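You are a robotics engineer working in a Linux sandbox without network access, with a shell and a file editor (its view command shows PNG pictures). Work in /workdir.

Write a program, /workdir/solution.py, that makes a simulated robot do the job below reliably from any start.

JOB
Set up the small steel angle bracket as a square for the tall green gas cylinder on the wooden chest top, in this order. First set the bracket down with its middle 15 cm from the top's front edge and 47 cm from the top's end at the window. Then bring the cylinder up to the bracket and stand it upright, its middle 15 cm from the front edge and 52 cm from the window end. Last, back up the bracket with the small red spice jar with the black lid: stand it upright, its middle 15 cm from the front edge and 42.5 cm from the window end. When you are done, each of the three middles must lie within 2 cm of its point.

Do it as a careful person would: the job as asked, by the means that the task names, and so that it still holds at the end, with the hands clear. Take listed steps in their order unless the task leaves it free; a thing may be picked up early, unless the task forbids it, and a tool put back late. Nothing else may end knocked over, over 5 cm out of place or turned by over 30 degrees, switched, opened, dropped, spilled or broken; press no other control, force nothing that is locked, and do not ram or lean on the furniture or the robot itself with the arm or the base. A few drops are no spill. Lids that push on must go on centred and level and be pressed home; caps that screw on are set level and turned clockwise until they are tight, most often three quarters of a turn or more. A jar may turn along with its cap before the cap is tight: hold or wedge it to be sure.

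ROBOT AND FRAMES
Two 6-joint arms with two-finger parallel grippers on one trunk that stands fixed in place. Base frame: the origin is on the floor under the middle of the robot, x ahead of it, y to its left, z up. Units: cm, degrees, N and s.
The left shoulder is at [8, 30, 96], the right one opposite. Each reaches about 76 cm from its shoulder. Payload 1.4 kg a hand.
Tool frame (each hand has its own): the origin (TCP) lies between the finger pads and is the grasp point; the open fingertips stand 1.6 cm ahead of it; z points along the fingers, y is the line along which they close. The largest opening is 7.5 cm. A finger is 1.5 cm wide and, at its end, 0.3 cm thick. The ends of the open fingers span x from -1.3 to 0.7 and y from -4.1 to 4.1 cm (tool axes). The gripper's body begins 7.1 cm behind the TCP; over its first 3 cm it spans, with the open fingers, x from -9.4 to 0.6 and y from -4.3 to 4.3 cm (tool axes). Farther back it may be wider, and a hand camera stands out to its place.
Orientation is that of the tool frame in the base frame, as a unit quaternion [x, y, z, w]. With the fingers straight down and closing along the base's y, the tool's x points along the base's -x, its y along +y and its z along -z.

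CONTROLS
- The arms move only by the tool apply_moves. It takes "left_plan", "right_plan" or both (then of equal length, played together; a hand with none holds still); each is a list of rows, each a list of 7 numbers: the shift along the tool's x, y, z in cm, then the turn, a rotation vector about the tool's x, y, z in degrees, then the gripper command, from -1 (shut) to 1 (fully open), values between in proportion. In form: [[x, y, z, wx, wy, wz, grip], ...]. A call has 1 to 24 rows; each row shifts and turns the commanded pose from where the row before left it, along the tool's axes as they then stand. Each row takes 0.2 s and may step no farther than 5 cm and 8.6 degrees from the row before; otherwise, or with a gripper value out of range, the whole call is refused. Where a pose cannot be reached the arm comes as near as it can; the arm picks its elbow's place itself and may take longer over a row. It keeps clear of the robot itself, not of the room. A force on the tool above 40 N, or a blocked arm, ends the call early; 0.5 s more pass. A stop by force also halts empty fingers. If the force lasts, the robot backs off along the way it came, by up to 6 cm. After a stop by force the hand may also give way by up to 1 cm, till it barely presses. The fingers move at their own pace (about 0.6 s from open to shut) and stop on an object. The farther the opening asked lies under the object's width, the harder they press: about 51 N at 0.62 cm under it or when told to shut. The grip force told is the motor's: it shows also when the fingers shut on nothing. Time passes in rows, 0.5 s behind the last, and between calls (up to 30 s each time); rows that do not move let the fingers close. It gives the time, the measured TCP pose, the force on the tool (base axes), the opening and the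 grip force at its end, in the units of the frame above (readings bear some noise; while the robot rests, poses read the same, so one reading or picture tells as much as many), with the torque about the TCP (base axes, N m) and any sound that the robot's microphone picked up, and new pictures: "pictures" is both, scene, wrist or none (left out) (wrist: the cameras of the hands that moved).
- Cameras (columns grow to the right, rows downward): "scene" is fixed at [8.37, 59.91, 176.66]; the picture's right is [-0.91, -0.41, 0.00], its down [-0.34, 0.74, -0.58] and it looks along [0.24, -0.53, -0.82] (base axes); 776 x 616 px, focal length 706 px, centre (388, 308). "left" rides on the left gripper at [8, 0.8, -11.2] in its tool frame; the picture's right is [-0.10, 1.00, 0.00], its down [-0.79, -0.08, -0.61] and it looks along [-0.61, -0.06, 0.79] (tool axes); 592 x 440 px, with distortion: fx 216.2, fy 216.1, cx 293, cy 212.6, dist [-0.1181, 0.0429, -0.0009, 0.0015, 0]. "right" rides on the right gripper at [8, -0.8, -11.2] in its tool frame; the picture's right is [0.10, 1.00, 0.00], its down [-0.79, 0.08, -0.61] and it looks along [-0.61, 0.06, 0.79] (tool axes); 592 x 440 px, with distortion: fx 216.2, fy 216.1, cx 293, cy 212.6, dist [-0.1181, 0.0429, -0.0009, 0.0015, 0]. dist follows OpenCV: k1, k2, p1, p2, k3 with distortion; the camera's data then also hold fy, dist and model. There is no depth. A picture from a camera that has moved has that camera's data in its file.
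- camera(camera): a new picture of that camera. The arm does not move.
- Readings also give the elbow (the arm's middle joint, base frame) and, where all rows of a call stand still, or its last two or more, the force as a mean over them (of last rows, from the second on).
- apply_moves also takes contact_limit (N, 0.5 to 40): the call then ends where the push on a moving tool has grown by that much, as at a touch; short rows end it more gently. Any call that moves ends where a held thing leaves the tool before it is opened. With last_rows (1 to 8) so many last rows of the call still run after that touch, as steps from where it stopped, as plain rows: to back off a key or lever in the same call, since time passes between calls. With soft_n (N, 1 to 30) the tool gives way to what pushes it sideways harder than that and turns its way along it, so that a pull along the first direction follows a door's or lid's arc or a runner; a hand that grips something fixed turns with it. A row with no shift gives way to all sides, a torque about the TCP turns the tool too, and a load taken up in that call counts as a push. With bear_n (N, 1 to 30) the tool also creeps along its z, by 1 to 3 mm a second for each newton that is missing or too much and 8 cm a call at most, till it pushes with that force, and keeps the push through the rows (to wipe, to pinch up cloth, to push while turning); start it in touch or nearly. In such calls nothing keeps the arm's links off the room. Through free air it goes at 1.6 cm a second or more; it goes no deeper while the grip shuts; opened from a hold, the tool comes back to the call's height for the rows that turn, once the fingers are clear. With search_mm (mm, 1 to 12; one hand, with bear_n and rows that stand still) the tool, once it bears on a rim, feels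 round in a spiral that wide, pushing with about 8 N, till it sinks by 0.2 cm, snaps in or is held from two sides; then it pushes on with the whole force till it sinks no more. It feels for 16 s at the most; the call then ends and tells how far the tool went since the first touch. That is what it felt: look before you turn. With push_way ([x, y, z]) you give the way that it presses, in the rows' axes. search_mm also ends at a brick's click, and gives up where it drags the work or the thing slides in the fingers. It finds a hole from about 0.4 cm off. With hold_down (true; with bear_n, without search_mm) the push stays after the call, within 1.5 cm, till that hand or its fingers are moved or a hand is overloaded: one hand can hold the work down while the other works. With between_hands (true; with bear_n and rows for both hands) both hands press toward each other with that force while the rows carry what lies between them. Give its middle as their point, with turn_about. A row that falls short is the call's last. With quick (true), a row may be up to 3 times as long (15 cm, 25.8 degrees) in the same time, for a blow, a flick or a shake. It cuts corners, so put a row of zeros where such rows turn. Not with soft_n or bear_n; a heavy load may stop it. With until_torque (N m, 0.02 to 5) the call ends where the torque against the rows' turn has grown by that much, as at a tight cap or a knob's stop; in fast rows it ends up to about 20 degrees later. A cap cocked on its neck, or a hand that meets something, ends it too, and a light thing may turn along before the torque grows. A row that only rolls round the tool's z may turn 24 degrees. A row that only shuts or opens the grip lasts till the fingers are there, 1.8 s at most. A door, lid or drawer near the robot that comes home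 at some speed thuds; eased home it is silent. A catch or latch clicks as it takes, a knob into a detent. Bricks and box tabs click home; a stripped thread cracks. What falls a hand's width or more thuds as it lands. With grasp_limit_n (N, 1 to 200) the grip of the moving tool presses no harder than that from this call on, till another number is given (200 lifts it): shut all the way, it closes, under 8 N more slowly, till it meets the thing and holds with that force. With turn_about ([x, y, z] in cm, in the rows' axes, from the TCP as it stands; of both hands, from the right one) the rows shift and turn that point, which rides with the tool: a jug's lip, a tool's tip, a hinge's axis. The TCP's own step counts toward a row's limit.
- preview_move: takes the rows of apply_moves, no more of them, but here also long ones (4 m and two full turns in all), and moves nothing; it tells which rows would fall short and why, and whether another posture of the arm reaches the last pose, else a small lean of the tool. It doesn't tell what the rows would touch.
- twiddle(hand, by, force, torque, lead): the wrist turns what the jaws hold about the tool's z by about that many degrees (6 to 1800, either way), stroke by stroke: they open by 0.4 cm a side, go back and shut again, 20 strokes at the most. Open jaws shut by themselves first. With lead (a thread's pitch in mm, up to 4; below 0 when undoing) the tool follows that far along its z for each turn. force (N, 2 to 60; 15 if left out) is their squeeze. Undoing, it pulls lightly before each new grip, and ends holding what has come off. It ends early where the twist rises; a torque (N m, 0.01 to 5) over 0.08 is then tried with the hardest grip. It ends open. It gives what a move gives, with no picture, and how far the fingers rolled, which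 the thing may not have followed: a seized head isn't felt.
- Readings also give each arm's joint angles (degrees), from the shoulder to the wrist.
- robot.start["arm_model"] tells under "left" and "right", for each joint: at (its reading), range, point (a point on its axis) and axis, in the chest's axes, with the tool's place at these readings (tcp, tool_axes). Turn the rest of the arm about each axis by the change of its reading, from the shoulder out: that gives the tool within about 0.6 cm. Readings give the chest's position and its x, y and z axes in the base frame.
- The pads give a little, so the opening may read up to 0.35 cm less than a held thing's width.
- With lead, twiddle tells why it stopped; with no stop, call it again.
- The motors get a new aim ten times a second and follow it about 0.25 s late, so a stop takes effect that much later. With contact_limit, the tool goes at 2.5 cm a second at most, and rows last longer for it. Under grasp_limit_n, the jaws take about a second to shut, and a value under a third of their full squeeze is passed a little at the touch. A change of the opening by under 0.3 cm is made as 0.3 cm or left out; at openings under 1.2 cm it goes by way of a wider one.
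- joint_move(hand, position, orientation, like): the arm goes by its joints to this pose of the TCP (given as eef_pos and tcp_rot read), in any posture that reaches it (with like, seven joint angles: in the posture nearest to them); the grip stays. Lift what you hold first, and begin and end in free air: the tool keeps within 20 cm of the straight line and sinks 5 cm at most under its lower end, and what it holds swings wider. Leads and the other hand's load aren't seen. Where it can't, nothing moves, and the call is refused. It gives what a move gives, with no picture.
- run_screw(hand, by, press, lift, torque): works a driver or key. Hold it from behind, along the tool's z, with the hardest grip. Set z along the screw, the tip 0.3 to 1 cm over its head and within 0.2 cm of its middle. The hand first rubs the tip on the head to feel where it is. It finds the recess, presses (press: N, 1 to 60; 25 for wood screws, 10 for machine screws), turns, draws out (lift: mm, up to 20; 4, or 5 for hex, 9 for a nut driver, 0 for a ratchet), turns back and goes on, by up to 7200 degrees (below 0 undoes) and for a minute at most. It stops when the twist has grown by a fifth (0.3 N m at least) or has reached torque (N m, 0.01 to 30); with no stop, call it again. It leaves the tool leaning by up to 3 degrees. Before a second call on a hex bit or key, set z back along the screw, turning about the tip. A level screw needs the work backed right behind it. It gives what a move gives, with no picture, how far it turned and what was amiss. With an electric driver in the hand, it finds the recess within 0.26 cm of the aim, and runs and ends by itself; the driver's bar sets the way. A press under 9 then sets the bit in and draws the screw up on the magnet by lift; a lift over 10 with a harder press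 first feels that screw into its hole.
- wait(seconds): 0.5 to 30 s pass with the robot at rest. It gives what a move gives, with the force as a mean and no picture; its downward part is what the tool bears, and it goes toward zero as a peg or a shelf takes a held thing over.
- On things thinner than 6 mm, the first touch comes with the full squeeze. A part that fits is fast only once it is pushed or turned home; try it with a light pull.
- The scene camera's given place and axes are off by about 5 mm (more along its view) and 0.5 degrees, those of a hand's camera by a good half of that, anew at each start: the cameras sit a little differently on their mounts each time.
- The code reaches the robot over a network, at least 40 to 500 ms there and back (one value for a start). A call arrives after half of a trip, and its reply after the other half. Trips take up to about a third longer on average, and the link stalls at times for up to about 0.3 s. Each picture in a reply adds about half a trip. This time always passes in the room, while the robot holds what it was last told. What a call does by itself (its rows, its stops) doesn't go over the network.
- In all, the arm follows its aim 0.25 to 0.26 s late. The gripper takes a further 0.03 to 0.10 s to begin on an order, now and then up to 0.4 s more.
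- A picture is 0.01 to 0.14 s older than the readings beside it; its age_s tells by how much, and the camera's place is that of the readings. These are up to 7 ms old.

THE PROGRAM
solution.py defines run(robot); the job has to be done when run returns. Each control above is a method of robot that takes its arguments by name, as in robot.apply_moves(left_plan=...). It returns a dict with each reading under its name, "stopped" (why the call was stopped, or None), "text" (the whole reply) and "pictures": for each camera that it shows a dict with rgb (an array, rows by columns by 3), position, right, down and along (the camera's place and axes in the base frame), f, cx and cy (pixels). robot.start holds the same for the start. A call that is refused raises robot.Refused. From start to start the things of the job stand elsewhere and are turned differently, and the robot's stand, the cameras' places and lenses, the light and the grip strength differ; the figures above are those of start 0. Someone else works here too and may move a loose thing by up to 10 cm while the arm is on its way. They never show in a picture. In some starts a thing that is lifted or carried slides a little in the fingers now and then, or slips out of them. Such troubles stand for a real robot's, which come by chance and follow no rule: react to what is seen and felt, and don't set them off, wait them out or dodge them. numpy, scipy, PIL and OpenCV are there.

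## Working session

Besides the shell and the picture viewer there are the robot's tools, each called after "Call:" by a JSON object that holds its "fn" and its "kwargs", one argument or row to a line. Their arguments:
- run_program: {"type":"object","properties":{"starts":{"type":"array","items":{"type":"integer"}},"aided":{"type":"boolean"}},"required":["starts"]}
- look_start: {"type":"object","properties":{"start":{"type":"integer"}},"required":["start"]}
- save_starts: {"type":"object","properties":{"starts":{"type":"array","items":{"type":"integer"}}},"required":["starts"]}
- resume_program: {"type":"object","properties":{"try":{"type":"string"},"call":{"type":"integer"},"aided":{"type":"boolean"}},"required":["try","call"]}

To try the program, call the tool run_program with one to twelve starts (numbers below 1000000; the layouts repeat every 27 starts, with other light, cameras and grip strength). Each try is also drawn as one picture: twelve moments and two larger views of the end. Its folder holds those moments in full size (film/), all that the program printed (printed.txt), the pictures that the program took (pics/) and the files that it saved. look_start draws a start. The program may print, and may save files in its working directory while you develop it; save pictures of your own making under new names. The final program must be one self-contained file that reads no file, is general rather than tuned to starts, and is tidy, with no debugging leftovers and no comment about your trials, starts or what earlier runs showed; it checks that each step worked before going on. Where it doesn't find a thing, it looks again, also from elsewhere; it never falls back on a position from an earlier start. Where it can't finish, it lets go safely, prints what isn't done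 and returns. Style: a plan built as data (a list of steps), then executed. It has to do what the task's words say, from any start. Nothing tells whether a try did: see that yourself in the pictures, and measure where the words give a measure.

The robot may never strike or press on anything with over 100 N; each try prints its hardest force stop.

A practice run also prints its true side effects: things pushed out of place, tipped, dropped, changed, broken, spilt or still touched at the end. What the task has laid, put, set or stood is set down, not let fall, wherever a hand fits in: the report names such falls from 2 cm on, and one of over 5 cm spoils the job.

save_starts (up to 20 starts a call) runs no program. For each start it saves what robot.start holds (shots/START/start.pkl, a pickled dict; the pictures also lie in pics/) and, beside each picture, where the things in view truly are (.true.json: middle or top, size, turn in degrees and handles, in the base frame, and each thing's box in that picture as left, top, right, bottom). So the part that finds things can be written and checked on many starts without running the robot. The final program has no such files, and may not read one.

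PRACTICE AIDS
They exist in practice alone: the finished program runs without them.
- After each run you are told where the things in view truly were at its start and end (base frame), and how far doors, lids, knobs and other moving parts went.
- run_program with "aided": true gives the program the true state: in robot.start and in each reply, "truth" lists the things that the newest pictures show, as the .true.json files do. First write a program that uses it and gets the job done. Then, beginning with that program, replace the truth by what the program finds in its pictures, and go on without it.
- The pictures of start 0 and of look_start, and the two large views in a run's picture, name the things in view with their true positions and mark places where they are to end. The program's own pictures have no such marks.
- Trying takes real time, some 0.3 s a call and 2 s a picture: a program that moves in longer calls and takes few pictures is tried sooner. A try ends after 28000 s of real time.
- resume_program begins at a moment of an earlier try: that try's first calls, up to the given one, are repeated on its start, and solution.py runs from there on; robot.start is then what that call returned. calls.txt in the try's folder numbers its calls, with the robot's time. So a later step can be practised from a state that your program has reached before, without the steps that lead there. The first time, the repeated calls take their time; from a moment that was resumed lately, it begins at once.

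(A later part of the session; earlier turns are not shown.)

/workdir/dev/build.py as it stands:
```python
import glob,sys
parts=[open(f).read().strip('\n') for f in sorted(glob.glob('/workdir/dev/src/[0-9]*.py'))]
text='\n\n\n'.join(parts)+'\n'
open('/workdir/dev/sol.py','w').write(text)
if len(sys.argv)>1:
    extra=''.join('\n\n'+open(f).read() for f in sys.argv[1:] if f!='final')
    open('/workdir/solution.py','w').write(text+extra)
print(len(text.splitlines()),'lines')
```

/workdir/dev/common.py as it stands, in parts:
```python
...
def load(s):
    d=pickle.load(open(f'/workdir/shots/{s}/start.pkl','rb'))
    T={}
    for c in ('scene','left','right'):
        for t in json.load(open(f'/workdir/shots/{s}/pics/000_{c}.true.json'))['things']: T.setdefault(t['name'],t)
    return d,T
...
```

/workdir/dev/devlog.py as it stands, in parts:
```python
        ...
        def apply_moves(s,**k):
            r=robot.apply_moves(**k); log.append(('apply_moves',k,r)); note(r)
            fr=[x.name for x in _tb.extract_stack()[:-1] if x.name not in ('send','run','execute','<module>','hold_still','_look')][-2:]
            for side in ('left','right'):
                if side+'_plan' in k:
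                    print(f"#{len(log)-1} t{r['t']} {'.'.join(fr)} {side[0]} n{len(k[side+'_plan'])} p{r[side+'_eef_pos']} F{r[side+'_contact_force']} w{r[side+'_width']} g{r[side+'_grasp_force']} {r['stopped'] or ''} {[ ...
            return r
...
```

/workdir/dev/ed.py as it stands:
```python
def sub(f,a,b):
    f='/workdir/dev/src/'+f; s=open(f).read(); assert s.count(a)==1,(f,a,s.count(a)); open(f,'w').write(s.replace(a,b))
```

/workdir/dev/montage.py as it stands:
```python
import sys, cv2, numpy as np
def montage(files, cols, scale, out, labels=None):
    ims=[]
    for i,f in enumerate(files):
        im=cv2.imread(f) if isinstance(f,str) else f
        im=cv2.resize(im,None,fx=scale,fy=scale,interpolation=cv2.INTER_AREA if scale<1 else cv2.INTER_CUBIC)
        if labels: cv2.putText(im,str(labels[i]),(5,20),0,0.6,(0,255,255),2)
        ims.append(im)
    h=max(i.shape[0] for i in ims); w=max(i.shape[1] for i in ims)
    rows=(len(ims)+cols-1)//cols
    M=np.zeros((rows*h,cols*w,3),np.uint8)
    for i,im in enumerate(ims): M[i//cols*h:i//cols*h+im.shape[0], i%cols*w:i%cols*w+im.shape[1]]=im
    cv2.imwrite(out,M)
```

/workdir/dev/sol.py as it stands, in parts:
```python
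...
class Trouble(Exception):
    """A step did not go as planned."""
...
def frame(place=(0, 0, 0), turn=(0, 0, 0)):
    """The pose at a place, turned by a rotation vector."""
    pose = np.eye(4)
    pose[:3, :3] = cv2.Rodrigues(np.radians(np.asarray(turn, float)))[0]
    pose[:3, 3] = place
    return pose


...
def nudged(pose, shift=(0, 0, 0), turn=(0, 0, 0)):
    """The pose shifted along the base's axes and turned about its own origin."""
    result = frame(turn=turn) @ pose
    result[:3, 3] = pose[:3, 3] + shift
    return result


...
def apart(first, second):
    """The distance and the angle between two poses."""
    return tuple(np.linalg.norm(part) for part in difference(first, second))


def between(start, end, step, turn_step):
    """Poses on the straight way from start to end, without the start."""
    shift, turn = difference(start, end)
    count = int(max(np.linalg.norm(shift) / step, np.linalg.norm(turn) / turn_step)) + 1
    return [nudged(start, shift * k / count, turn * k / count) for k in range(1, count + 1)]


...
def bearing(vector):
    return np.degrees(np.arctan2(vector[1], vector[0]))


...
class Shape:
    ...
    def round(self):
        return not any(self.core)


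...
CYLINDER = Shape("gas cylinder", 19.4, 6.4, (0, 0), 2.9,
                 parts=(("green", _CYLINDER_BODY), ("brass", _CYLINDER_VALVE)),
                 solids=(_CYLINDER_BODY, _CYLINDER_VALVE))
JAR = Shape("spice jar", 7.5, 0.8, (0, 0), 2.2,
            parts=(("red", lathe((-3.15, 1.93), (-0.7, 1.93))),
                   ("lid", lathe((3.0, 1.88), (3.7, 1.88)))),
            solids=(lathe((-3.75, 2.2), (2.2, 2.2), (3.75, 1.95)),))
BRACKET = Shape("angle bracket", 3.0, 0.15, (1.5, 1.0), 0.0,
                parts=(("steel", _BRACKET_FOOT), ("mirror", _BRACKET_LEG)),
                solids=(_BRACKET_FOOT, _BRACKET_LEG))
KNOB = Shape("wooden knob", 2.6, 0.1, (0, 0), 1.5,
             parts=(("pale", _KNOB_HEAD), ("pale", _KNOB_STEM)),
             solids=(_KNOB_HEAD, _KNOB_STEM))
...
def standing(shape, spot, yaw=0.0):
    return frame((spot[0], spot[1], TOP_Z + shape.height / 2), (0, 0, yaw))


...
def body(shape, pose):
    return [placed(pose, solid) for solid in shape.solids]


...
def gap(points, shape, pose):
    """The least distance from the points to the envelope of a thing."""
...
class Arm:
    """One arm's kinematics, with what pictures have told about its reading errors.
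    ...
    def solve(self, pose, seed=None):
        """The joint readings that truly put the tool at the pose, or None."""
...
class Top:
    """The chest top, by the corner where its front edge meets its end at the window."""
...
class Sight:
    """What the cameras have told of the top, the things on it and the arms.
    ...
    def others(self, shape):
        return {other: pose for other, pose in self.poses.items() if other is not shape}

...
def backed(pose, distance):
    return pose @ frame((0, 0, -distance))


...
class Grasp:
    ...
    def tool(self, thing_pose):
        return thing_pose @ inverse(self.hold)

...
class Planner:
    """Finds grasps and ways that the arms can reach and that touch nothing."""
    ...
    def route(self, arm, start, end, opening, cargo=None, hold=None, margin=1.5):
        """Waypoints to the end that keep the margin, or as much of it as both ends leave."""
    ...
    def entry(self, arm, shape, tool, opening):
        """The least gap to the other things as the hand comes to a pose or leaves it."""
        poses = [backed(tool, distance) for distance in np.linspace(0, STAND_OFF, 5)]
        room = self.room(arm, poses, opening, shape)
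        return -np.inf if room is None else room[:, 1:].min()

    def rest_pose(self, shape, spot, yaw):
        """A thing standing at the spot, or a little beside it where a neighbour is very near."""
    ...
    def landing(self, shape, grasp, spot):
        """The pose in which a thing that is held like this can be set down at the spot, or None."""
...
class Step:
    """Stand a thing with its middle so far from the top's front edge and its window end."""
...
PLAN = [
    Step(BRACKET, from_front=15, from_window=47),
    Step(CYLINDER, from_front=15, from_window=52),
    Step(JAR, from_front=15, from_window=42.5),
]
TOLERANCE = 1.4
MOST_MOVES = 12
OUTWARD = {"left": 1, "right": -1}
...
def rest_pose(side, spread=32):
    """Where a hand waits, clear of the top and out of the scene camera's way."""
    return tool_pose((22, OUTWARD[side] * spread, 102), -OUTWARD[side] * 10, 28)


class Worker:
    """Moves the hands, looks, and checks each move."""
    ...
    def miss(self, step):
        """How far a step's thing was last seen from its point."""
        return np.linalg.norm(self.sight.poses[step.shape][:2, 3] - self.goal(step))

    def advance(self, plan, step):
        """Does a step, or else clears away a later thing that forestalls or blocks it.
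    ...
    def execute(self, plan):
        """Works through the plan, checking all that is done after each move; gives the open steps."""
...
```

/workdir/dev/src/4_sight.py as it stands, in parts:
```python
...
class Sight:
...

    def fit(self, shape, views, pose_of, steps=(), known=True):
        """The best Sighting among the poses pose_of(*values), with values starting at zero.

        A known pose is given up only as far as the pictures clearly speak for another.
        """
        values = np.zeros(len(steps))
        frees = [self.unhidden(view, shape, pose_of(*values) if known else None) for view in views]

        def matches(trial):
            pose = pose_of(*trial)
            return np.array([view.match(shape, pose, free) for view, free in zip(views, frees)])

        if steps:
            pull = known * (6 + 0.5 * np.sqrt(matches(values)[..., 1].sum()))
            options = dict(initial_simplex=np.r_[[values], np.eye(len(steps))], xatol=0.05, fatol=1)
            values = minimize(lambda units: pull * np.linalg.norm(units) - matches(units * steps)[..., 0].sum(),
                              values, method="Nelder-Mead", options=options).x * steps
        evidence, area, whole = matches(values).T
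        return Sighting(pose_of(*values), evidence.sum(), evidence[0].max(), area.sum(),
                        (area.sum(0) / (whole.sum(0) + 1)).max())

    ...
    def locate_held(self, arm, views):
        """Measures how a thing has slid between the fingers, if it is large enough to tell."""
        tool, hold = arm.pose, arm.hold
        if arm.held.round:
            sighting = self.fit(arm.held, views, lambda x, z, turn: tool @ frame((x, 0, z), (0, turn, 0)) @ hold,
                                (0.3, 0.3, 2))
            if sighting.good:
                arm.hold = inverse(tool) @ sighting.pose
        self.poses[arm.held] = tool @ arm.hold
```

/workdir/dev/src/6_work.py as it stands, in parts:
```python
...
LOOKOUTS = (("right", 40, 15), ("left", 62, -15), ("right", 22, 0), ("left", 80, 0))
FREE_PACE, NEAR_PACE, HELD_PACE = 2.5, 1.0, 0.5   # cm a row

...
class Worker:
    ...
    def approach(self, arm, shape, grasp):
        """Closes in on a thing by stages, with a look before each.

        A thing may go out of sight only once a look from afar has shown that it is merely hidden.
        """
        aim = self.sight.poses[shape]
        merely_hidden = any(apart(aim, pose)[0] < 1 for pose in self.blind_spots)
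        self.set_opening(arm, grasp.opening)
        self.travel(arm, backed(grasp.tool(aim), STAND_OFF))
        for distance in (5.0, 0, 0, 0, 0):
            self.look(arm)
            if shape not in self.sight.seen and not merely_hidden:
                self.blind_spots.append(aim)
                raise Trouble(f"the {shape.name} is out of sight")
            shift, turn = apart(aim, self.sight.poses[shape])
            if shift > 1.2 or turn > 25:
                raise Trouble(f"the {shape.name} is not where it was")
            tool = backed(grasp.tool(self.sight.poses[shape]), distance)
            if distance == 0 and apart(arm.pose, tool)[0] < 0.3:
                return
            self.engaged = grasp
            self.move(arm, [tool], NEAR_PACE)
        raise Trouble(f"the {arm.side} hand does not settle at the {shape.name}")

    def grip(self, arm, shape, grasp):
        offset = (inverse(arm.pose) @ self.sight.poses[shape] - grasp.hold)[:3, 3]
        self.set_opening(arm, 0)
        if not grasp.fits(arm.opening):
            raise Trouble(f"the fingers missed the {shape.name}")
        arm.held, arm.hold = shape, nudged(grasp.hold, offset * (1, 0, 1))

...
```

```bash
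cd /workdir/dev; export OMP_NUM_THREADS=1 OPENBLAS_NUM_THREADS=1; H=130 python e4.py jar 017_start125:102,104,106,108; python replay.py 016_start120 $(cd ../runs; ls -d 017_*) 2>&1 | cut -c1-200
```

```text
016_start120 gas cylinder:0.22/0.123 spice jar:0.27/0.174 angle bracket:0.28/0.161
# 11 cyli [-0.04 -0.04  0.00] jar [-0.13 -0.07  0.05] brac?[-0.06 -0.16  0.00] y  -0
# 21 cyli [-0.06 -0.04  0.00] jar [-0.15 -0.07  0.05] brac?[-0.02 -0.23  0.00] y   2
# 23 cyli [-0.06 -0.04  0.00] jar [-0.15 -0.07  0.05] brac?[-0.02 -0.23  0.00] y   2
# 32 cyli [-0.05 -0.03  0.00] jar?[-0.05  0.04  0.05] brac*[-0.10 -0.26  0.05] y  -0 lean 0.5/1
# 34 cyli [-0.05 -0.03  0.00] jar?[-0.05  0.04  0.05] brac*[-0.03 -0.21 -0.03] y   0 lean 1.7/2
017_start123 gas cylinder:0.34/0.133 spice jar:0.34/0.185 angle bracket:0.43/0.242
# 20 cyli [-0.04 -0.09  0.00] jar?[-0.17  0.04  0.05] brac*[ 0.04 -0.04  0.08] y   2 lean 0.0/1
# 22 cyli [-0.04 -0.09  0.00] jar?[-0.17  0.04  0.05] brac*[ 0.07 -0.02  0.09] y   2 lean 0.2/1
# 69 cyli [-0.08 -0.04  0.00] jar [-0.02 -0.08  0.05] brac?[ 0.32  0.16  0.00] y   2
017_start124 gas cylinder:0.19/0.105 spice jar:0.31/0.193 angle bracket:0.47/0.315
# 30 cyli [ 0.00 -0.09  0.00] jar?[-0.19 -0.15  0.05] brac*[ 0.08 -0.26  0.05] y   0 lean 0.4/0
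# 70 cyli [ 0.07  0.07  0.00] jar [-0.05 -0.12  0.05] brac?[ 0.14 -0.45  0.00] y   2
# 72 cyli [ 0.07  0.09  0.00] jar [-0.05 -0.12  0.05] brac?[ 0.14 -0.45  0.00] y   2
# 74 cyli [ 0.01 -0.00  0.00] jar [-0.05 -0.12  0.05] brac?[ 0.14 -0.45  0.00] y   2
# 77 cyli*[-0.08  0.00 -0.08] lean 0.5/1 jar [-0.05 -0.12  0.05] brac?[ 0.14 -0.45  0.00] y   2
017_start125 gas cylinder:0.32/0.158 spice jar:1.89/0.555 angle bracket:0.56/0.271
# 25 cyli [ 0.01 -0.17  0.00] jar [-0.00 -0.30  0.05] brac [ 0.30 -0.47  0.00] y   3
# 45 cyli [ 0.02 -0.20  0.00] jar?[-0.21 -0.13  0.05] brac*[ 0.24 -0.10 -0.16] y   1 lean 0.3/1
# 47 cyli [ 0.02 -0.20  0.00] jar?[-0.21 -0.13  0.05] brac*[ 0.22 -0.19 -0.18] y   0 lean 0.3/0
# 49 cyli [-0.01 -0.21  0.00] jar?[-0.21 -0.13  0.05] brac*[ 0.16 -0.20 -0.12] y  -0 lean 0.5/0
# 84 cyli [-0.02 -0.06  0.00] jar [-0.19 -0.26  0.05] brac [ 0.04  0.11  0.00] y -22
# 86 cyli [-0.02 -0.06  0.00] jar [-0.27 -0.27  0.05] brac [ 0.04  0.11  0.00] y -22
# 88 cyli [-0.03 -0.06  0.00] jar [-0.27 -0.32  0.05] brac [ 0.05  0.12  0.00] y -22
#104 cyli [-0.02 -0.06  0.00] jar*[ 0.07 -0.01  1.88] lean 0.5/1 brac [ 0.20  0.16  0.00] y -13
#106 cyli [-0.02 -0.06  0.00] jar*[ 0.08  0.06  1.89] lean 0.3/1 brac [ 0.19  0.17  0.00] y -12
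#108 cyli [-0.02 -0.06  0.00] jar*[ 0.04  0.02  1.89] lean 3.5/1 brac [ 0.22  0.14  0.00] y -10
017_start126 gas cylinder:0.28/0.208 spice jar:0.47/0.301 angle bracket:0.45/0.264
# 24 cyli [ 0.00 -0.20  0.00] jar?[-0.26 -0.10  0.05] brac*[ 0.05 -0.17 -0.01] y  -0 lean 0.1/0
017_start127 gas cylinder:0.30/0.148 spice jar:0.16/0.098 angle bracket:0.45/0.185

017_start128 gas cylinder:0.23/0.142 spice jar:0.27/0.177 angle bracket:0.58/0.219
# 71 cyli [ 0.02 -0.16  0.00] jar [-0.02 -0.09  0.05] brac [ 0.28 -0.51  0.00] y -12
017_start129 gas cylinder:0.50/0.225 spice jar:0.41/0.252 angle bracket:0.26/0.171
# 22 cyli [-0.02 -0.17  0.00] jar?[ 0.17 -0.27  0.05] brac*[ 0.02 -0.25  0.03] y   0 lean 0.1/0
# 37 cyli*[-0.20  0.46  0.03] lean 0.1/0 jar [ 0.08 -0.14  0.05] brac [ 0.21 -0.16  0.00] y   1
017_start130 gas cylinder:0.25/0.096 spice jar:0.32/0.176 angle bracket:0.39/0.212
# 28 cyli [-0.02  0.02  0.00] jar?[-0.12  0.29  0.05] brac*[ 0.22  0.18 -0.01] y   0 lean 0.0/1
017_start131 gas cylinder:0.29/0.211 spice jar:0.32/0.222 angle bracket:0.38/0.260
# 22 cyli [ 0.01 -0.24  0.00] jar?[-0.19  0.15  0.05] brac*[ 0.08 -0.21  0.30] y  -0 lean 0.4/2
017_start132 gas cylinder:0.19/0.126 spice jar:0.38/0.200 angle bracket:0.55/0.321
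# 13 cyli [ 0.05 -0.11  0.00] jar [-0.02 -0.31  0.05] brac [ 0.37 -0.40  0.00] y   1
# 16 cyli [ 0.05 -0.11  0.00] jar [ 0.06 -0.37  0.05] brac*[ 0.30 -0.41  0.04] y   0 lean 0.7/1
017_start133 gas cylinder:0.18/0.080 spice jar:0.28/0.183 angle bracket:0.26/0.128

017_start134 gas cylinder:0.32/0.137 spice jar:0.34/0.216 angle bracket:0.42/0.175
```

View /tmp/m3.png

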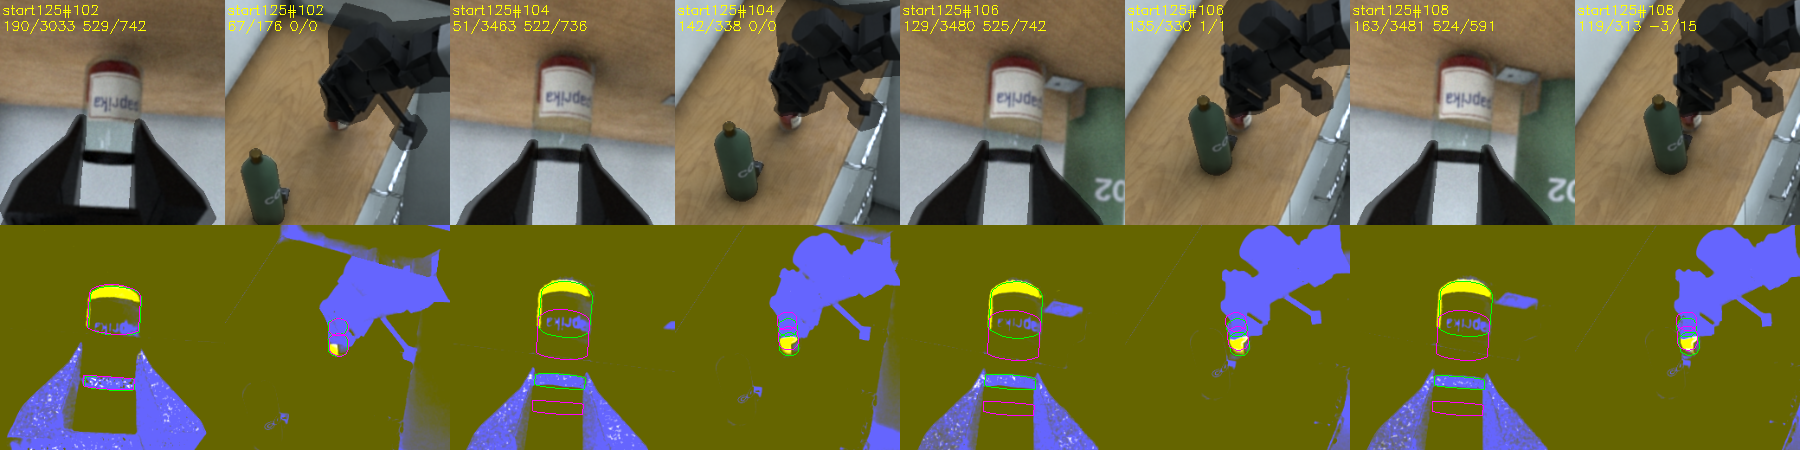

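```bash
cd /workdir/dev; cp -r src src_bak_0900; python - <<'E'
from ed import sub
sub('4_sight.py','''    def fit(self, shape, views, pose_of, steps=(), known=True):
        """The best Sighting among the poses pose_of(*values), with values starting at zero.
''','''    def fit(self, shape, views, pose_of, steps=(), known=True, guesses=()):
        """The best Sighting among the poses pose_of(*values), from zeros or a better guess on.
''')
sub('4_sight.py','''        if steps:
            pull = known * (6 + 0.5 * np.sqrt(matches(values)[..., 1].sum()))
            options = dict(initial_simplex=np.r_[[values], np.eye(len(steps))], xatol=0.05, fatol=1)
            values = minimize(lambda units: pull * np.linalg.norm(units) - matches(units * steps)[..., 0].sum(),
                              values, method="Nelder-Mead", options=options).x * steps
''','''        def cost(units):
            return pull * np.linalg.norm(units) - matches(units * steps)[..., 0].sum()

        if steps:
            pull = known * (6 + 0.5 * np.sqrt(matches(values)[..., 1].sum()))
            first = min(np.divide([values, *guesses], steps), key=cost)
            options = dict(initial_simplex=first + np.r_[[values], np.eye(len(steps))], xatol=0.05, fatol=1)
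            values = minimize(cost, first, method="Nelder-Mead", options=options).x * steps
''')
sub('4_sight.py','''        if arm.held.round:
            sighting = self.fit(arm.held, views, lambda x, z, turn: tool @ frame((x, 0, z), (0, turn, 0)) @ hold,
                                (0.3, 0.3, 2))
            if sighting.good:
''','''        if arm.held.round:
            down_x, _, down_z = -tool[2, :3]
            sunk = [(drop * down_x, drop * down_z, 0) for drop in (0.7, 1.4, 2.1, 2.8)]
            sighting = self.fit(arm.held, views, lambda x, z, turn: tool @ frame((x, 0, z), (0, turn, 0)) @ hold,
                                (0.3, 0.3, 2), guesses=sunk)
            if sighting.likely:
''')
sub('6_work.py','''FREE_PACE, NEAR_PACE''','''# The stages of an approach: the distance to keep, and how near to it is near enough to grip.
APPROACH = ((5.0, 0), (0, 0), (0, 0.35), (0, 0.45), (0, 0.6), (0, 0.75))
FREE_PACE, NEAR_PACE''')
sub('6_work.py','''        for distance in (5.0, 0, 0, 0, 0):
''','''        for distance, near_enough in APPROACH:
''')
sub('6_work.py','''            if distance == 0 and apart(arm.pose, tool)[0] < 0.3:
''','''            if apart(arm.pose, tool)[0] < near_enough:
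''')
E
python build.py; export OMP_NUM_THREADS=1 OPENBLAS_NUM_THREADS=1;  python replay.py $(cd ../runs; ls -d 017_*) 2>&1 | cut -c1-200 | grep -v '?'
```

```text
1267 lines
017_start123 gas cylinder:0.34/0.133 spice jar:0.34/0.185 angle bracket:0.43/0.242
017_start124 gas cylinder:0.19/0.105 spice jar:0.31/0.193 angle bracket:0.47/0.315
017_start125 gas cylinder:0.32/0.158 spice jar:0.42/0.247 angle bracket:0.56/0.271
# 25 cyli [ 0.01 -0.17  0.00] jar [-0.00 -0.30  0.05] brac [ 0.30 -0.47  0.00] y   3
# 84 cyli [-0.02 -0.06  0.00] jar [-0.19 -0.26  0.05] brac [ 0.04  0.11  0.00] y -22
# 86 cyli [-0.02 -0.06  0.00] jar [-0.27 -0.27  0.05] brac [ 0.04  0.11  0.00] y -22
# 88 cyli [-0.03 -0.06  0.00] jar [-0.27 -0.32  0.05] brac [ 0.05  0.12  0.00] y -22
017_start126 gas cylinder:0.28/0.208 spice jar:0.47/0.301 angle bracket:0.45/0.264
017_start127 gas cylinder:0.30/0.148 spice jar:0.16/0.098 angle bracket:0.45/0.185

017_start128 gas cylinder:0.23/0.142 spice jar:0.27/0.177 angle bracket:0.58/0.219
# 71 cyli [ 0.02 -0.16  0.00] jar [-0.02 -0.09  0.05] brac [ 0.28 -0.51  0.00] y -12
017_start129 gas cylinder:0.50/0.225 spice jar:0.41/0.252 angle bracket:0.26/0.171
# 37 cyli*[-0.20  0.46  0.03] lean 0.1/0 jar [ 0.08 -0.14  0.05] brac [ 0.21 -0.16  0.00] y   1
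017_start130 gas cylinder:0.25/0.096 spice jar:0.32/0.176 angle bracket:0.39/0.212
017_start131 gas cylinder:0.29/0.211 spice jar:0.32/0.222 angle bracket:0.38/0.260
017_start132 gas cylinder:0.19/0.126 spice jar:0.38/0.200 angle bracket:0.55/0.321
# 13 cyli [ 0.05 -0.11  0.00] jar [-0.02 -0.31  0.05] brac [ 0.37 -0.40  0.00] y   1
# 16 cyli [ 0.05 -0.11  0.00] jar [ 0.06 -0.37  0.05] brac*[ 0.30 -0.41  0.04] y   0 lean 0.7/1
017_start133 gas cylinder:0.18/0.080 spice jar:0.28/0.182 angle bracket:0.26/0.129

017_start134 gas cylinder:0.32/0.137 spice jar:0.34/0.216 angle bracket:0.42/0.175
```

```bash
cd /workdir; cat > solution.py <<'E'
def run(robot):
    r = robot.apply_moves(left_plan=[[0,0,0,0,0,0,-1]], pictures="both")
    print([t for t in r["truth"] if "cylinder" in t["name"]], r["left_width"], r["left_contact_force"], r["left_eef_pos"])
    r = robot.apply_moves(left_plan=[[0,0,0,0,0,0,1]]*4, pictures="both")
    print([t for t in r["truth"] if "cylinder" in t["name"]], r["left_width"], r["left_contact_force"], r["left_eef_pos"])
E
grep -n "left the tool" runs/014_*/trace.txt runs/017_*/trace.txt | cut -c1-140
```

```text
runs/014_start117/trace.txt:67:#38 t74.9 move.follow l n16 p[49.6, 18.71, 104.89] F[0.6, 0.9, -0.5] w1.34 g51.3 stopped in row 7 (left hand)
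runs/017_start124/trace.txt:78:#44 t80.4 move.follow l n8 p[52.47, 17.6, 105.98] F[-3.2, 1.6, 0.2] w1.4 g50.0 stopped in row 8 (left hand): 
runs/017_start124/trace.txt:101:#58 t105.2 move.follow l n8 p[51.97, 17.19, 105.44] F[0.1, -1.0, 2.1] w1.43 g49.7 stopped in row 8 (left han
runs/017_start126/trace.txt:79:#44 t69.8 move.follow l n18 p[47.3, 10.96, 105.46] F[-0.4, 1.0, 1.6] w1.3 g58.5 stopped in row 5 (left hand):
```

Call:
{"fn": "resume_program", "kwargs": {
  "try": "017_start126",
  "call": 44,
  "aided": true
}}

```text
start 126: the program ran to its end; ended at 73 s after 2 calls; force stops 0; side effects: none; picture: runs/018_start126/film.png
truly, at the start (base frame, cm): angle bracket middle [40.0, -17.0, 90.0], turned 90.0 degrees; canning chest top top [50.0, -5.0, 88.5], turned -90.0 degrees; soda gas cylinder middle [43.7, 13.7, 98.2], turned 91.0 degrees; paprika jar middle [43.7, -23.1, 92.2], turned -160.0 degrees; spare wooden knob middle [41.0, 23.0, 89.8], turned 90.0 degrees; right canning chest top drawer middle [43.3, -30.0, 69.3], slid to 0.0 (shut 0.0, open 17.5); left canning chest top drawer middle [43.3, 20.0, 69.3], slid to 0.0 (shut 0.0, open 17.5)
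truly, at the end (base frame, cm): angle bracket middle [48.1, -8.7, 90.0], turned 90.0 degrees; canning chest top top [50.0, -5.0, 88.5], turned -90.0 degrees; soda gas cylinder middle [43.7, 13.2, 98.2], turned 91.0 degrees; paprika jar middle [43.7, -23.1, 92.2], turned -160.0 degrees; spare wooden knob middle [41.0, 23.0, 89.8], turned 90.0 degrees; left canning chest top drawer middle [43.3, 20.0, 69.3], slid to 0.0 (shut 0.0, open 17.5); right canning chest top drawer middle [43.3, -30.0, 69.3], slid to 0.0 (shut 0.0, open 17.5)
truly, parts that move: right canning chest top drawer slides from 0 (shut) to 175 (open) mm: 0 at the start, 0 to 0 on the way, 0 at the end; left canning chest top drawer slides from 0 (shut) to 175 (open) mm: 0 at the start, 0 to 0 on the way, 0 at the end
[{'name': 'soda gas cylinder', 'centre': [43.6, 12.7, 98.3], 'size': [5.8, 5.8, 19.4], 'yaw': 91.0, 'tilt': 3, 'foot_top_z': [88.5, 108.2]}] 1.29 [0.6, 1.1, -0.4] [47.36, 11.11, 105.43]
[{'name': 'soda gas cylinder', 'centre': [43.7, 13.2, 98.2], 'size': [5.8, 5.8, 19.4], 'yaw': 91.0, 'tilt': 0, 'foot_top_z': [88.5, 107.9]}] 7.5 [-0.2, -0.1, 0.4] [47.35, 11.08, 105.46]
```

Call:
{"fn": "resume_program", "kwargs": {
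  "try": "017_start124",
  "call": 44,
  "aided": true
}}

```text
start 124: the program ran to its end; ended at 84 s after 2 calls; force stops 0; side effects: none; picture: runs/019_start124/film.png
truly, at the start (base frame, cm): angle bracket middle [43.7, -12.0, 90.0], turned 90.0 degrees; canning chest top top [50.0, 0.0, 88.5], turned -90.0 degrees; soda gas cylinder middle [49.6, 18.0, 98.2], turned 167.0 degrees; paprika jar middle [43.7, -20.3, 92.2], turned -1.0 degrees; spare wooden knob middle [44.7, 28.0, 89.8], turned 90.0 degrees; right canning chest top drawer middle [43.3, -25.0, 69.3], slid to 0.0 (shut 0.0, open 17.5); left canning chest top drawer middle [43.3, 25.0, 69.3], slid to 0.0 (shut 0.0, open 17.5)
truly, at the end (base frame, cm): angle bracket middle [47.9, -3.6, 90.0], turned 90.0 degrees; canning chest top top [50.0, 0.0, 88.5], turned -90.0 degrees; soda gas cylinder middle [49.3, 18.0, 98.2], turned 167.0 degrees; paprika jar middle [43.7, -20.3, 92.2], turned -1.0 degrees; spare wooden knob middle [44.7, 28.0, 89.8], turned 90.0 degrees; left canning chest top drawer middle [43.3, 25.0, 69.3], slid to 0.0 (shut 0.0, open 17.5); right canning chest top drawer middle [43.3, -25.0, 69.3], slid to 0.0 (shut 0.0, open 17.5)
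truly, parts that move: right canning chest top drawer slides from 0 (shut) to 175 (open) mm: 0 at the start, 0 to 0 on the way, 0 at the end; left canning chest top drawer slides from 0 (shut) to 175 (open) mm: 0 at the start, 0 to 0 on the way, 0 at the end
[{'name': 'soda gas cylinder', 'centre': [49.3, 18.0, 98.2], 'size': [5.8, 5.8, 19.4], 'yaw': 167.0, 'tilt': 0, 'foot_top_z': [88.5, 107.9]}] 1.4 [-0.4, 0.3, 0.2] [52.45, 17.63, 106.0]
[{'name': 'soda gas cylinder', 'centre': [49.3, 18.0, 98.2], 'size': [5.8, 5.8, 19.4], 'yaw': 167.0, 'tilt': 0, 'foot_top_z': [88.5, 107.9]}] 7.45 [0.8, 0.1, -0.6] [52.46, 17.66, 106.0]
```

```bash
cd /workdir/dev; python build.py devlog.py; cat t6.py; cat common.py; grep -H "Trying" ../runs/01[1-7]_*/printed.txt | cut -c1-110 | sort | uniq -c | sort -k2 | head -60
```

```text
1267 lines
import sys,time
from common import load
from sol import *
np.set_printoptions(precision=1,suppress=True,linewidth=200)
NAMES={CYLINDER:'soda gas cylinder',JAR:'paprika jar',BRACKET:'angle bracket',KNOB:'spare wooden knob'}
def ht(t): return f"h{bearing(t[:3,1])-90:4.0f} t{np.degrees(np.arccos(-t[2,2])):3.0f}"
for n in range(27):
    d,T=load(n); arms={s:Arm(s,d) for s in ('left','right')}; S=Sight(arms)
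    cx,cy,_=T['canning chest top']['top']; S.top=Top((cx-17,cy-51))
    if not all(nm in T for nm in list(NAMES.values())[:3]): print(n,'incomplete'); continue
    for sh,nm in NAMES.items():
        if nm in T: S.poses[sh]=standing(sh,T[nm]['centre'],T[nm]['yaw'])
    P=Planner(S); out=f'{n:2d} {cx} {cy:4}'; t0=time.time()
    for sh,y in ((BRACKET,47),(CYLINDER,52),(JAR,42.5)):
        spot=S.top.point(15,y); g=P.grasp(sh,spot)
        if g is None: out+=' | NONE'; S.poses[sh]=standing(sh,spot); continue
        arm=arms[g.side]; t=g.tool(S.poses[sh]); l=P.landing(sh,g,spot); m=round(P.entry(arm,sh,g.tool(l),g.width+1.6),1)
        park=rest_pose(g.side); arm.joints=arm.solve(park)
        r1=P.route(arm,park,backed(t,9),g.opening); arm.joints=arm.solve(t)
        r2=P.route(arm,raised(t,1.5),raised(g.tool(l),1.5),g.width,sh,g.hold)
        e=P.entry(arm,sh,t,g.opening); S.poses[sh]=l
        r3=P.route(arm,backed(g.tool(l),9),park,g.opening)
        out+=f" | {g.side[0]} w{g.width} {ht(t)} e{e:4.1f} -> {ht(g.tool(l))} dy{l[1,3]-spot[1]:4.1f} m{m} r{[r and len(r) for r in (r1,r2,r3)]}"
    print(out,f'{time.time()-t0:.1f}s')
import json,pickle,os,sys
import numpy as np, cv2
def load(s):
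    d=pickle.load(open(f'/workdir/shots/{s}/start.pkl','rb'))
    T={}
    for c in ('scene','left','right'):
        for t in json.load(open(f'/workdir/shots/{s}/pics/000_{c}.true.json'))['things']: T.setdefault(t['name'],t)
    return d,T
def project(p,P):
    P=np.asarray(P,float)-p['position']
    x=P@p['right'];y=P@p['down'];z=P@p['along']
    x=x/z;y=y/z
    if 'dist' in p:
        k1,k2,p1,p2,k3=p['dist'];r2=x*x+y*y
        rad=1+k1*r2+k2*r2**2+k3*r2**3
        x,y=x*rad+2*p1*x*y+p2*(r2+2*x*x),y*rad+p1*(r2+2*y*y)+2*p2*x*y
    return np.stack([p['f']*x+p['cx'],p.get('fy',p['f'])*y+p['cy']],-1)
def rectify(p,x0,x1,y0,y1,z,ppc):
    xs=x1-np.arange(int((x1-x0)*ppc))/ppc; ys=y1-np.arange(int((y1-y0)*ppc))/ppc
    X,Y=np.meshgrid(xs,ys,indexing='ij')
    uv=project(p,np.stack([X,Y,np.full_like(X,z)],-1)).astype(np.float32)
    return cv2.remap(p['rgb'],uv[...,0],uv[...,1],cv2.INTER_CUBIC)
def ring(c,r,z,n=48):
    a=np.linspace(0,2*np.pi,n); return np.c_[c[0]+r*np.cos(a),c[1]+r*np.sin(a),np.full(n,z)]
def seg(a,b,n=60): return np.linspace(a,b,n)
def true_curves(T):
    C=[]
    cx,cy,z=T['canning chest top']['top']
    P=[[cx-17,cy-51,z],[cx-17,cy+51,z],[cx+20,cy+51,z],[cx+20,cy-51,z]]
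    for i in range(4): C.append(seg(P[i],P[(i+1)%4],200))
    if 'soda gas cylinder' in T:
        c=T['soda gas cylinder']['centre']; z0=c[2]-9.7
        C+=[ring(c,2.9,z0),ring(c,2.9,z0+15),ring(c,0.9,z0+19.4)]
    if 'paprika jar' in T:
        c=T['paprika jar']['centre']; z0=c[2]-3.75
        C+=[ring(c,2.2,z0),ring(c,2.1,z0+7.5)]
    if 'angle bracket' in T:
        t=T['angle bracket'];c=np.array(t['centre']);a=np.radians(t['yaw']);R=np.array([[np.cos(a),-np.sin(a),0],[np.sin(a),np.cos(a),0],[0,0,1]])
        L=np.array([[1.5,1,-1.5],[-1.5,1,-1.5],[-1.5,1,1.5],[-1.5,-1,1.5],[-1.5,-1,-1.5],[1.5,-1,-1.5],[1.5,1,-1.5]])
        C.append(L@R.T+c)
    return C
def overlay(p,C,k=1,col=(0,255,255),im=None):
    if im is None: im=cv2.resize(p['rgb'][...,::-1],None,fx=k,fy=k,interpolation=cv2.INTER_CUBIC).copy()
    for c in C:
        Q=np.asarray(c)-p['position']; z=Q@p['along']
        ok=(z>0.45*np.linalg.norm(Q,axis=1))
        uv=(project(p,c)+0.5)*k-0.5
        for i in range(len(c)-1):
            if ok[i] and ok[i+1]: cv2.line(im,tuple(np.round(uv[i]*16).astype(int)),tuple(np.round(uv[i+1]*16).astype(int)),col,1,cv2.LINE_AA,4)
    return im
def runlog(name):
    L=pickle.load(open(f'/workdir/runs/{name}/log.pkl','rb')); T={}; out=[]
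    for tag,r in L:
        T=dict(T)
        for t in r.get('truth') or []: T[t['name']]=t
        out.append((tag,r,T))
    return out
def trylog(name,rgb=True):
    import glob
    L=pickle.load(open(f'/workdir/runs/{name}/log.pkl','rb'))
    nums=iter(sorted({os.path.basename(f).split('_')[0] for f in glob.glob(f'/workdir/runs/{name}/pics/*.png')},key=int))
    for i,(a,k,r) in enumerate(L):
        if not r['pictures']: continue
        n=next(nums,None)
        for c,p in r['pictures'].items():
            p['file']=f'/workdir/runs/{name}/pics/{n}_{c}.png'
            if rgb and n is not None: p['rgb']=cv2.imread(p['file'])[...,::-1].copy()
    return L
      3 ../runs/011_start11/printed.txt:Trying again: the angle bracket is out of sight.
      1 ../runs/011_start3/printed.txt:Trying again: the angle bracket is not where it was.
      1 ../runs/011_start3/printed.txt:Trying again: the left hand was stopped: stopped in row 3 (left hand): the arm 
      3 ../runs/011_start5/printed.txt:Trying again: the angle bracket is not where it was.
      9 ../runs/011_start5/printed.txt:Trying again: the angle bracket is out of sight.
      1 ../runs/011_start8/printed.txt:Trying again: the angle bracket is not where it was.
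      2 ../runs/011_start8/printed.txt:Trying again: the angle bracket is out of sight.
      1 ../runs/012_start108/printed.txt:Trying again: the angle bracket is not where it was.
     10 ../runs/012_start114/printed.txt:Trying again: the gas cylinder is out of sight.
      1 ../runs/012_start114/printed.txt:Trying again: the left hand was stopped: stopped in row 7 (left hand): the he
      1 ../runs/012_start115/printed.txt:Trying again: the angle bracket is not where it was.
      1 ../runs/012_start5/printed.txt:Trying again: the angle bracket does not come down.
      1 ../runs/014_start111/printed.txt:Trying again: the angle bracket is not where it was.
      1 ../runs/014_start117/printed.txt:Trying again: the left hand was stopped: stopped in row 7 (left hand): the he
      1 ../runs/014_start120/printed.txt:Trying again: the angle bracket is not where it was.
     11 ../runs/014_start120/printed.txt:Trying again: the angle bracket is out of sight.
      1 ../runs/014_start122/printed.txt:Trying again: the spice jar is not where it was.
      1 ../runs/016_start120/printed.txt:Trying again: the angle bracket is out of sight.
      1 ../runs/016_start120/printed.txt:Trying again: the left hand was stopped: stopped in row 8 (left hand): the he
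      1 ../runs/017_start124/printed.txt:Trying again: the angle bracket is not where it was.
      2 ../runs/017_start124/printed.txt:Trying again: the left hand was stopped: stopped in row 8 (left hand): the he
      1 ../runs/017_start125/printed.txt:Trying again: the angle bracket is not where it was.
      1 ../runs/017_start125/printed.txt:Trying again: the right hand does not settle at the angle bracket.
      1 ../runs/017_start125/printed.txt:Trying again: the right hand does not settle at the spice jar.
      1 ../runs/017_start126/printed.txt:Trying again: the left hand was stopped: stopped in row 5 (left hand): the he
      1 ../runs/017_start130/printed.txt:Trying again: the angle bracket is not where it was.
```

```bash
cd /workdir/dev; cat > t8.py <<'E'
"""Plan-level Monte Carlo: one thing is displaced by the other worker at one stage."""
import sys,time
from common import load
from sol import *
NAMES={CYLINDER:'soda gas cylinder',JAR:'paprika jar',BRACKET:'angle bracket',KNOB:'spare wooden knob'}
class W(Worker):
    def __init__(s,d):
        s.arms={k:Arm(k,d) for k in OUTWARD}; s.sight=Sight(s.arms); s.planner=Planner(s.sight); s.log=[]; s.hook=None
        for k,a in s.arms.items(): a.joints=a.solve(rest_pose(k))
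    def bring(s,shape,spot,g):
        if s.hook and s.hook(shape): s.hook=None; raise Trouble('moved')
        P=s.planner; arm=s.arms[g.side]; t=g.tool(s.sight.poses[shape]); park=rest_pose(g.side)
        r1=P.route(arm,park,backed(t,9),g.opening)
        if r1 is None: raise Trouble('no way in')
        e=P.entry(arm,shape,t,g.opening)
        l=P.landing(shape,g,spot); s.sight.poses[shape]=l
        j=arm.joints; arm.joints=arm.solve(backed(g.tool(l),9))
        r3=P.route(arm,backed(g.tool(l),9),park,g.width+1.6); arm.joints=j
        s.log.append(f"{shape.name.split()[-1][:3]}:{g.side[0]}{g.width} e{e:.1f}"+('' if r3 else ' NOWAYOUT'))
def trial(seed):
    rng=np.random.default_rng(seed); n=seed%27
    d,T=load(n); w=W(d); S=w.sight
    if not all(nm in T for nm in list(NAMES.values())[:3]): return None
    cx,cy,_=T['canning chest top']['top']; S.top=Top((cx-17,cy-51))
    for sh,nm in NAMES.items():
        if nm in T: S.poses[sh]=standing(sh,T[nm]['centre'],T[nm]['yaw'])
    who=[BRACKET,BRACKET,CYLINDER,JAR][rng.integers(4)]; info=[]
    def hook(shape):
        if shape is not who: return False
        while True:
            a=rng.uniform(0,2*np.pi); r=rng.uniform(4,10)
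            p=nudged(S.poses[who],(r*np.cos(a),r*np.sin(a),0),(0,0,rng.uniform(-20,20)))
            pts=np.concatenate(body(who,p)); 
            path=np.concatenate([np.concatenate(body(who,q)) for q in between(S.poses[who],p,0.5,10)])
            if pts[:,0].min()>cx-17+0.5 and all(gap(path,*o)>0.3 for o in S.others(who).items()): break
        S.poses[who]=p; info.append(f"{who.name} -> {np.round(p[:2,3]-S.top.corner[:2],1)} yaw {bearing(p[:3,0]):.0f}"); return True
    w.hook=hook; done=[]; t0=time.time()
    for count in range(MOST_MOVES):
        done=list(itertools.takewhile(lambda st: w.miss(st)<=TOLERANCE,done)); undone=PLAN[len(done):]
        if not undone: break
        try:
            if w.advance(PLAN,undone[0]): done.append(undone[0])
        except Trouble as t:
            w.log.append(str(t)[:40])
            if 'cannot be brought' in str(t): break
    return seed,not undone,info,w.log,round(time.time()-t0,1),{k.name[:5]:np.round(v[:2,3]-S.top.corner[:2],1).tolist() for k,v in S.poses.items()}
if __name__=='__main__':
    from multiprocessing import Pool
    cv2.setNumThreads(1); ok=tot=0
    seeds=range(int(sys.argv[1]),int(sys.argv[2])) if len(sys.argv)==3 else map(int,sys.argv[1].split(','))
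    with Pool(2) as p:
        for r in p.imap(trial,seeds):
            if r is None: continue
            tot+=1; ok+=r[1]
            if not r[1] or len(r[3])!=4 or 'NOWAY' in str(r[3]): print(*r,flush=True)
    print(ok,'of',tot)
E
export OMP_NUM_THREADS=1 OPENBLAS_NUM_THREADS=1; time timeout 570 python t8.py 0 200
```

```text
1 True ['angle bracket -> [13.6 35.9] yaw 108'] ['moved', 'jar:r4.4 e0.9', 'bra:r0.2 e0.7', 'cyl:l5.7 e11.5', 'jar:r4.4 e14.6'] 3.1 {'gas c': [15.0, 52.3], 'spice': [15.0, 42.4], 'angle': [15.0, 47.0], 'woode': [10.0, 77.4]}
65 True ['angle bracket -> [13.5 33.6] yaw -21'] ['moved', 'jar:r4.4 e2.6', 'bra:r2.0 e4.3', 'cyl:l5.7 e8.9', 'jar:r4.4 e18.7'] 3.1 {'gas c': [15.0, 52.0], 'spice': [15.0, 42.5], 'angle': [15.0, 47.0], 'woode': [7.8, 79.0]}
126 True ['angle bracket -> [11.1 37.4] yaw 109'] ['moved', 'jar:r4.4 e1.1', 'bra:r0.2 e2.5', 'cyl:l5.7 e9.4', 'jar:r4.4 e14.7'] 2.8 {'gas c': [15.0, 52.3], 'spice': [15.0, 42.4], 'angle': [15.0, 47.0], 'woode': [8.0, 79.0]}
147 True ['angle bracket -> [12.  31.8] yaw -16'] ['moved', 'jar:r4.4 e1.5', 'bra:r2.0 e4.9', 'cyl:l5.7 e8.4', 'jar:r4.4 e21.6'] 2.7 {'gas c': [15.0, 52.0], 'spice': [15.0, 42.5], 'angle': [15.0, 47.0], 'woode': [10.0, 79.0]}
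163 True ['angle bracket -> [16.3 38.7] yaw 102'] ['moved', 'jar:r4.4 e2.8', 'bra:r0.2 e1.0', 'cyl:l5.7 e11.5', 'jar:r4.4 e11.7'] 2.8 {'gas c': [15.0, 52.3], 'spice': [15.0, 42.4], 'angle': [15.0, 47.0], 'woode': [10.0, 77.4]}
174 True ['angle bracket -> [15.8 29.1] yaw -4'] ['moved', 'jar:r4.4 e4.3', 'bra:r2.0 e0.7', 'cyl:l5.7 e8.4', 'jar:r4.4 e18.6'] 3.0 {'gas c': [15.0, 52.0], 'spice': [15.0, 42.5], 'angle': [15.0, 47.0], 'woode': [10.0, 79.0]}
200 of 200
real	3m31.744s
user	6m57.690s
sys	0m0.279s
```

```bash
cd /workdir/dev; cat > scen.py <<'E'
SCEN=[
 [Step(BRACKET,14,37),Step(JAR,9.6,36)],
 [Step(JAR,15,42.5)],
 [Step(BRACKET,17.5,47),Step(CYLINDER,15,52.7),Step(JAR,15,42)],
 [Step(BRACKET,2.5,41),Step(CYLINDER,19,78),Step(JAR,3,30)],
 [Step(BRACKET,22,38),Step(JAR,22,22),Step(CYLINDER,25,68)],
 [Step(BRACKET,12,34),Step(JAR,12,38.5),Step(CYLINDER,9,55)],
]
def run(robot):
    w=Worker(robot)
    k=int(round(sum(robot.start['left_joint angles'])*10+sum(robot.start['right_eef_pos'])*100))%len(SCEN)
    print('scenario',k,'undone',[s.shape.name for s in w.execute(SCEN[k])])
    w.prepare=lambda:None
    print('real plan undone',[s.shape.name for s in w.execute(PLAN)])
E
python build.py scen.py devlog.py; python - <<'E'
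from common import *
print({n:int(round(sum(load(n)[0]['left_joint angles'])*10+sum(load(n)[0]['right_eef_pos'])*100))%6 for n in range(40)})
E
```

```text
1267 lines
{0: 0, 1: 3, 2: 5, 3: 0, 4: 3, 5: 0, 6: 1, 7: 0, 8: 0, 9: 0, 10: 5, 11: 2, 12: 4, 13: 4, 14: 1, 15: 4, 16: 3, 17: 4, 18: 2, 19: 4, 20: 1, 21: 5, 22: 1, 23: 3, 24: 0, 25: 1, 26: 5, 27: 3, 28: 4, 29: 4, 30: 5, 31: 1, 32: 1, 33: 3, 34: 4, 35: 4, 36: 1, 37: 2, 38: 1, 39: 0}
```

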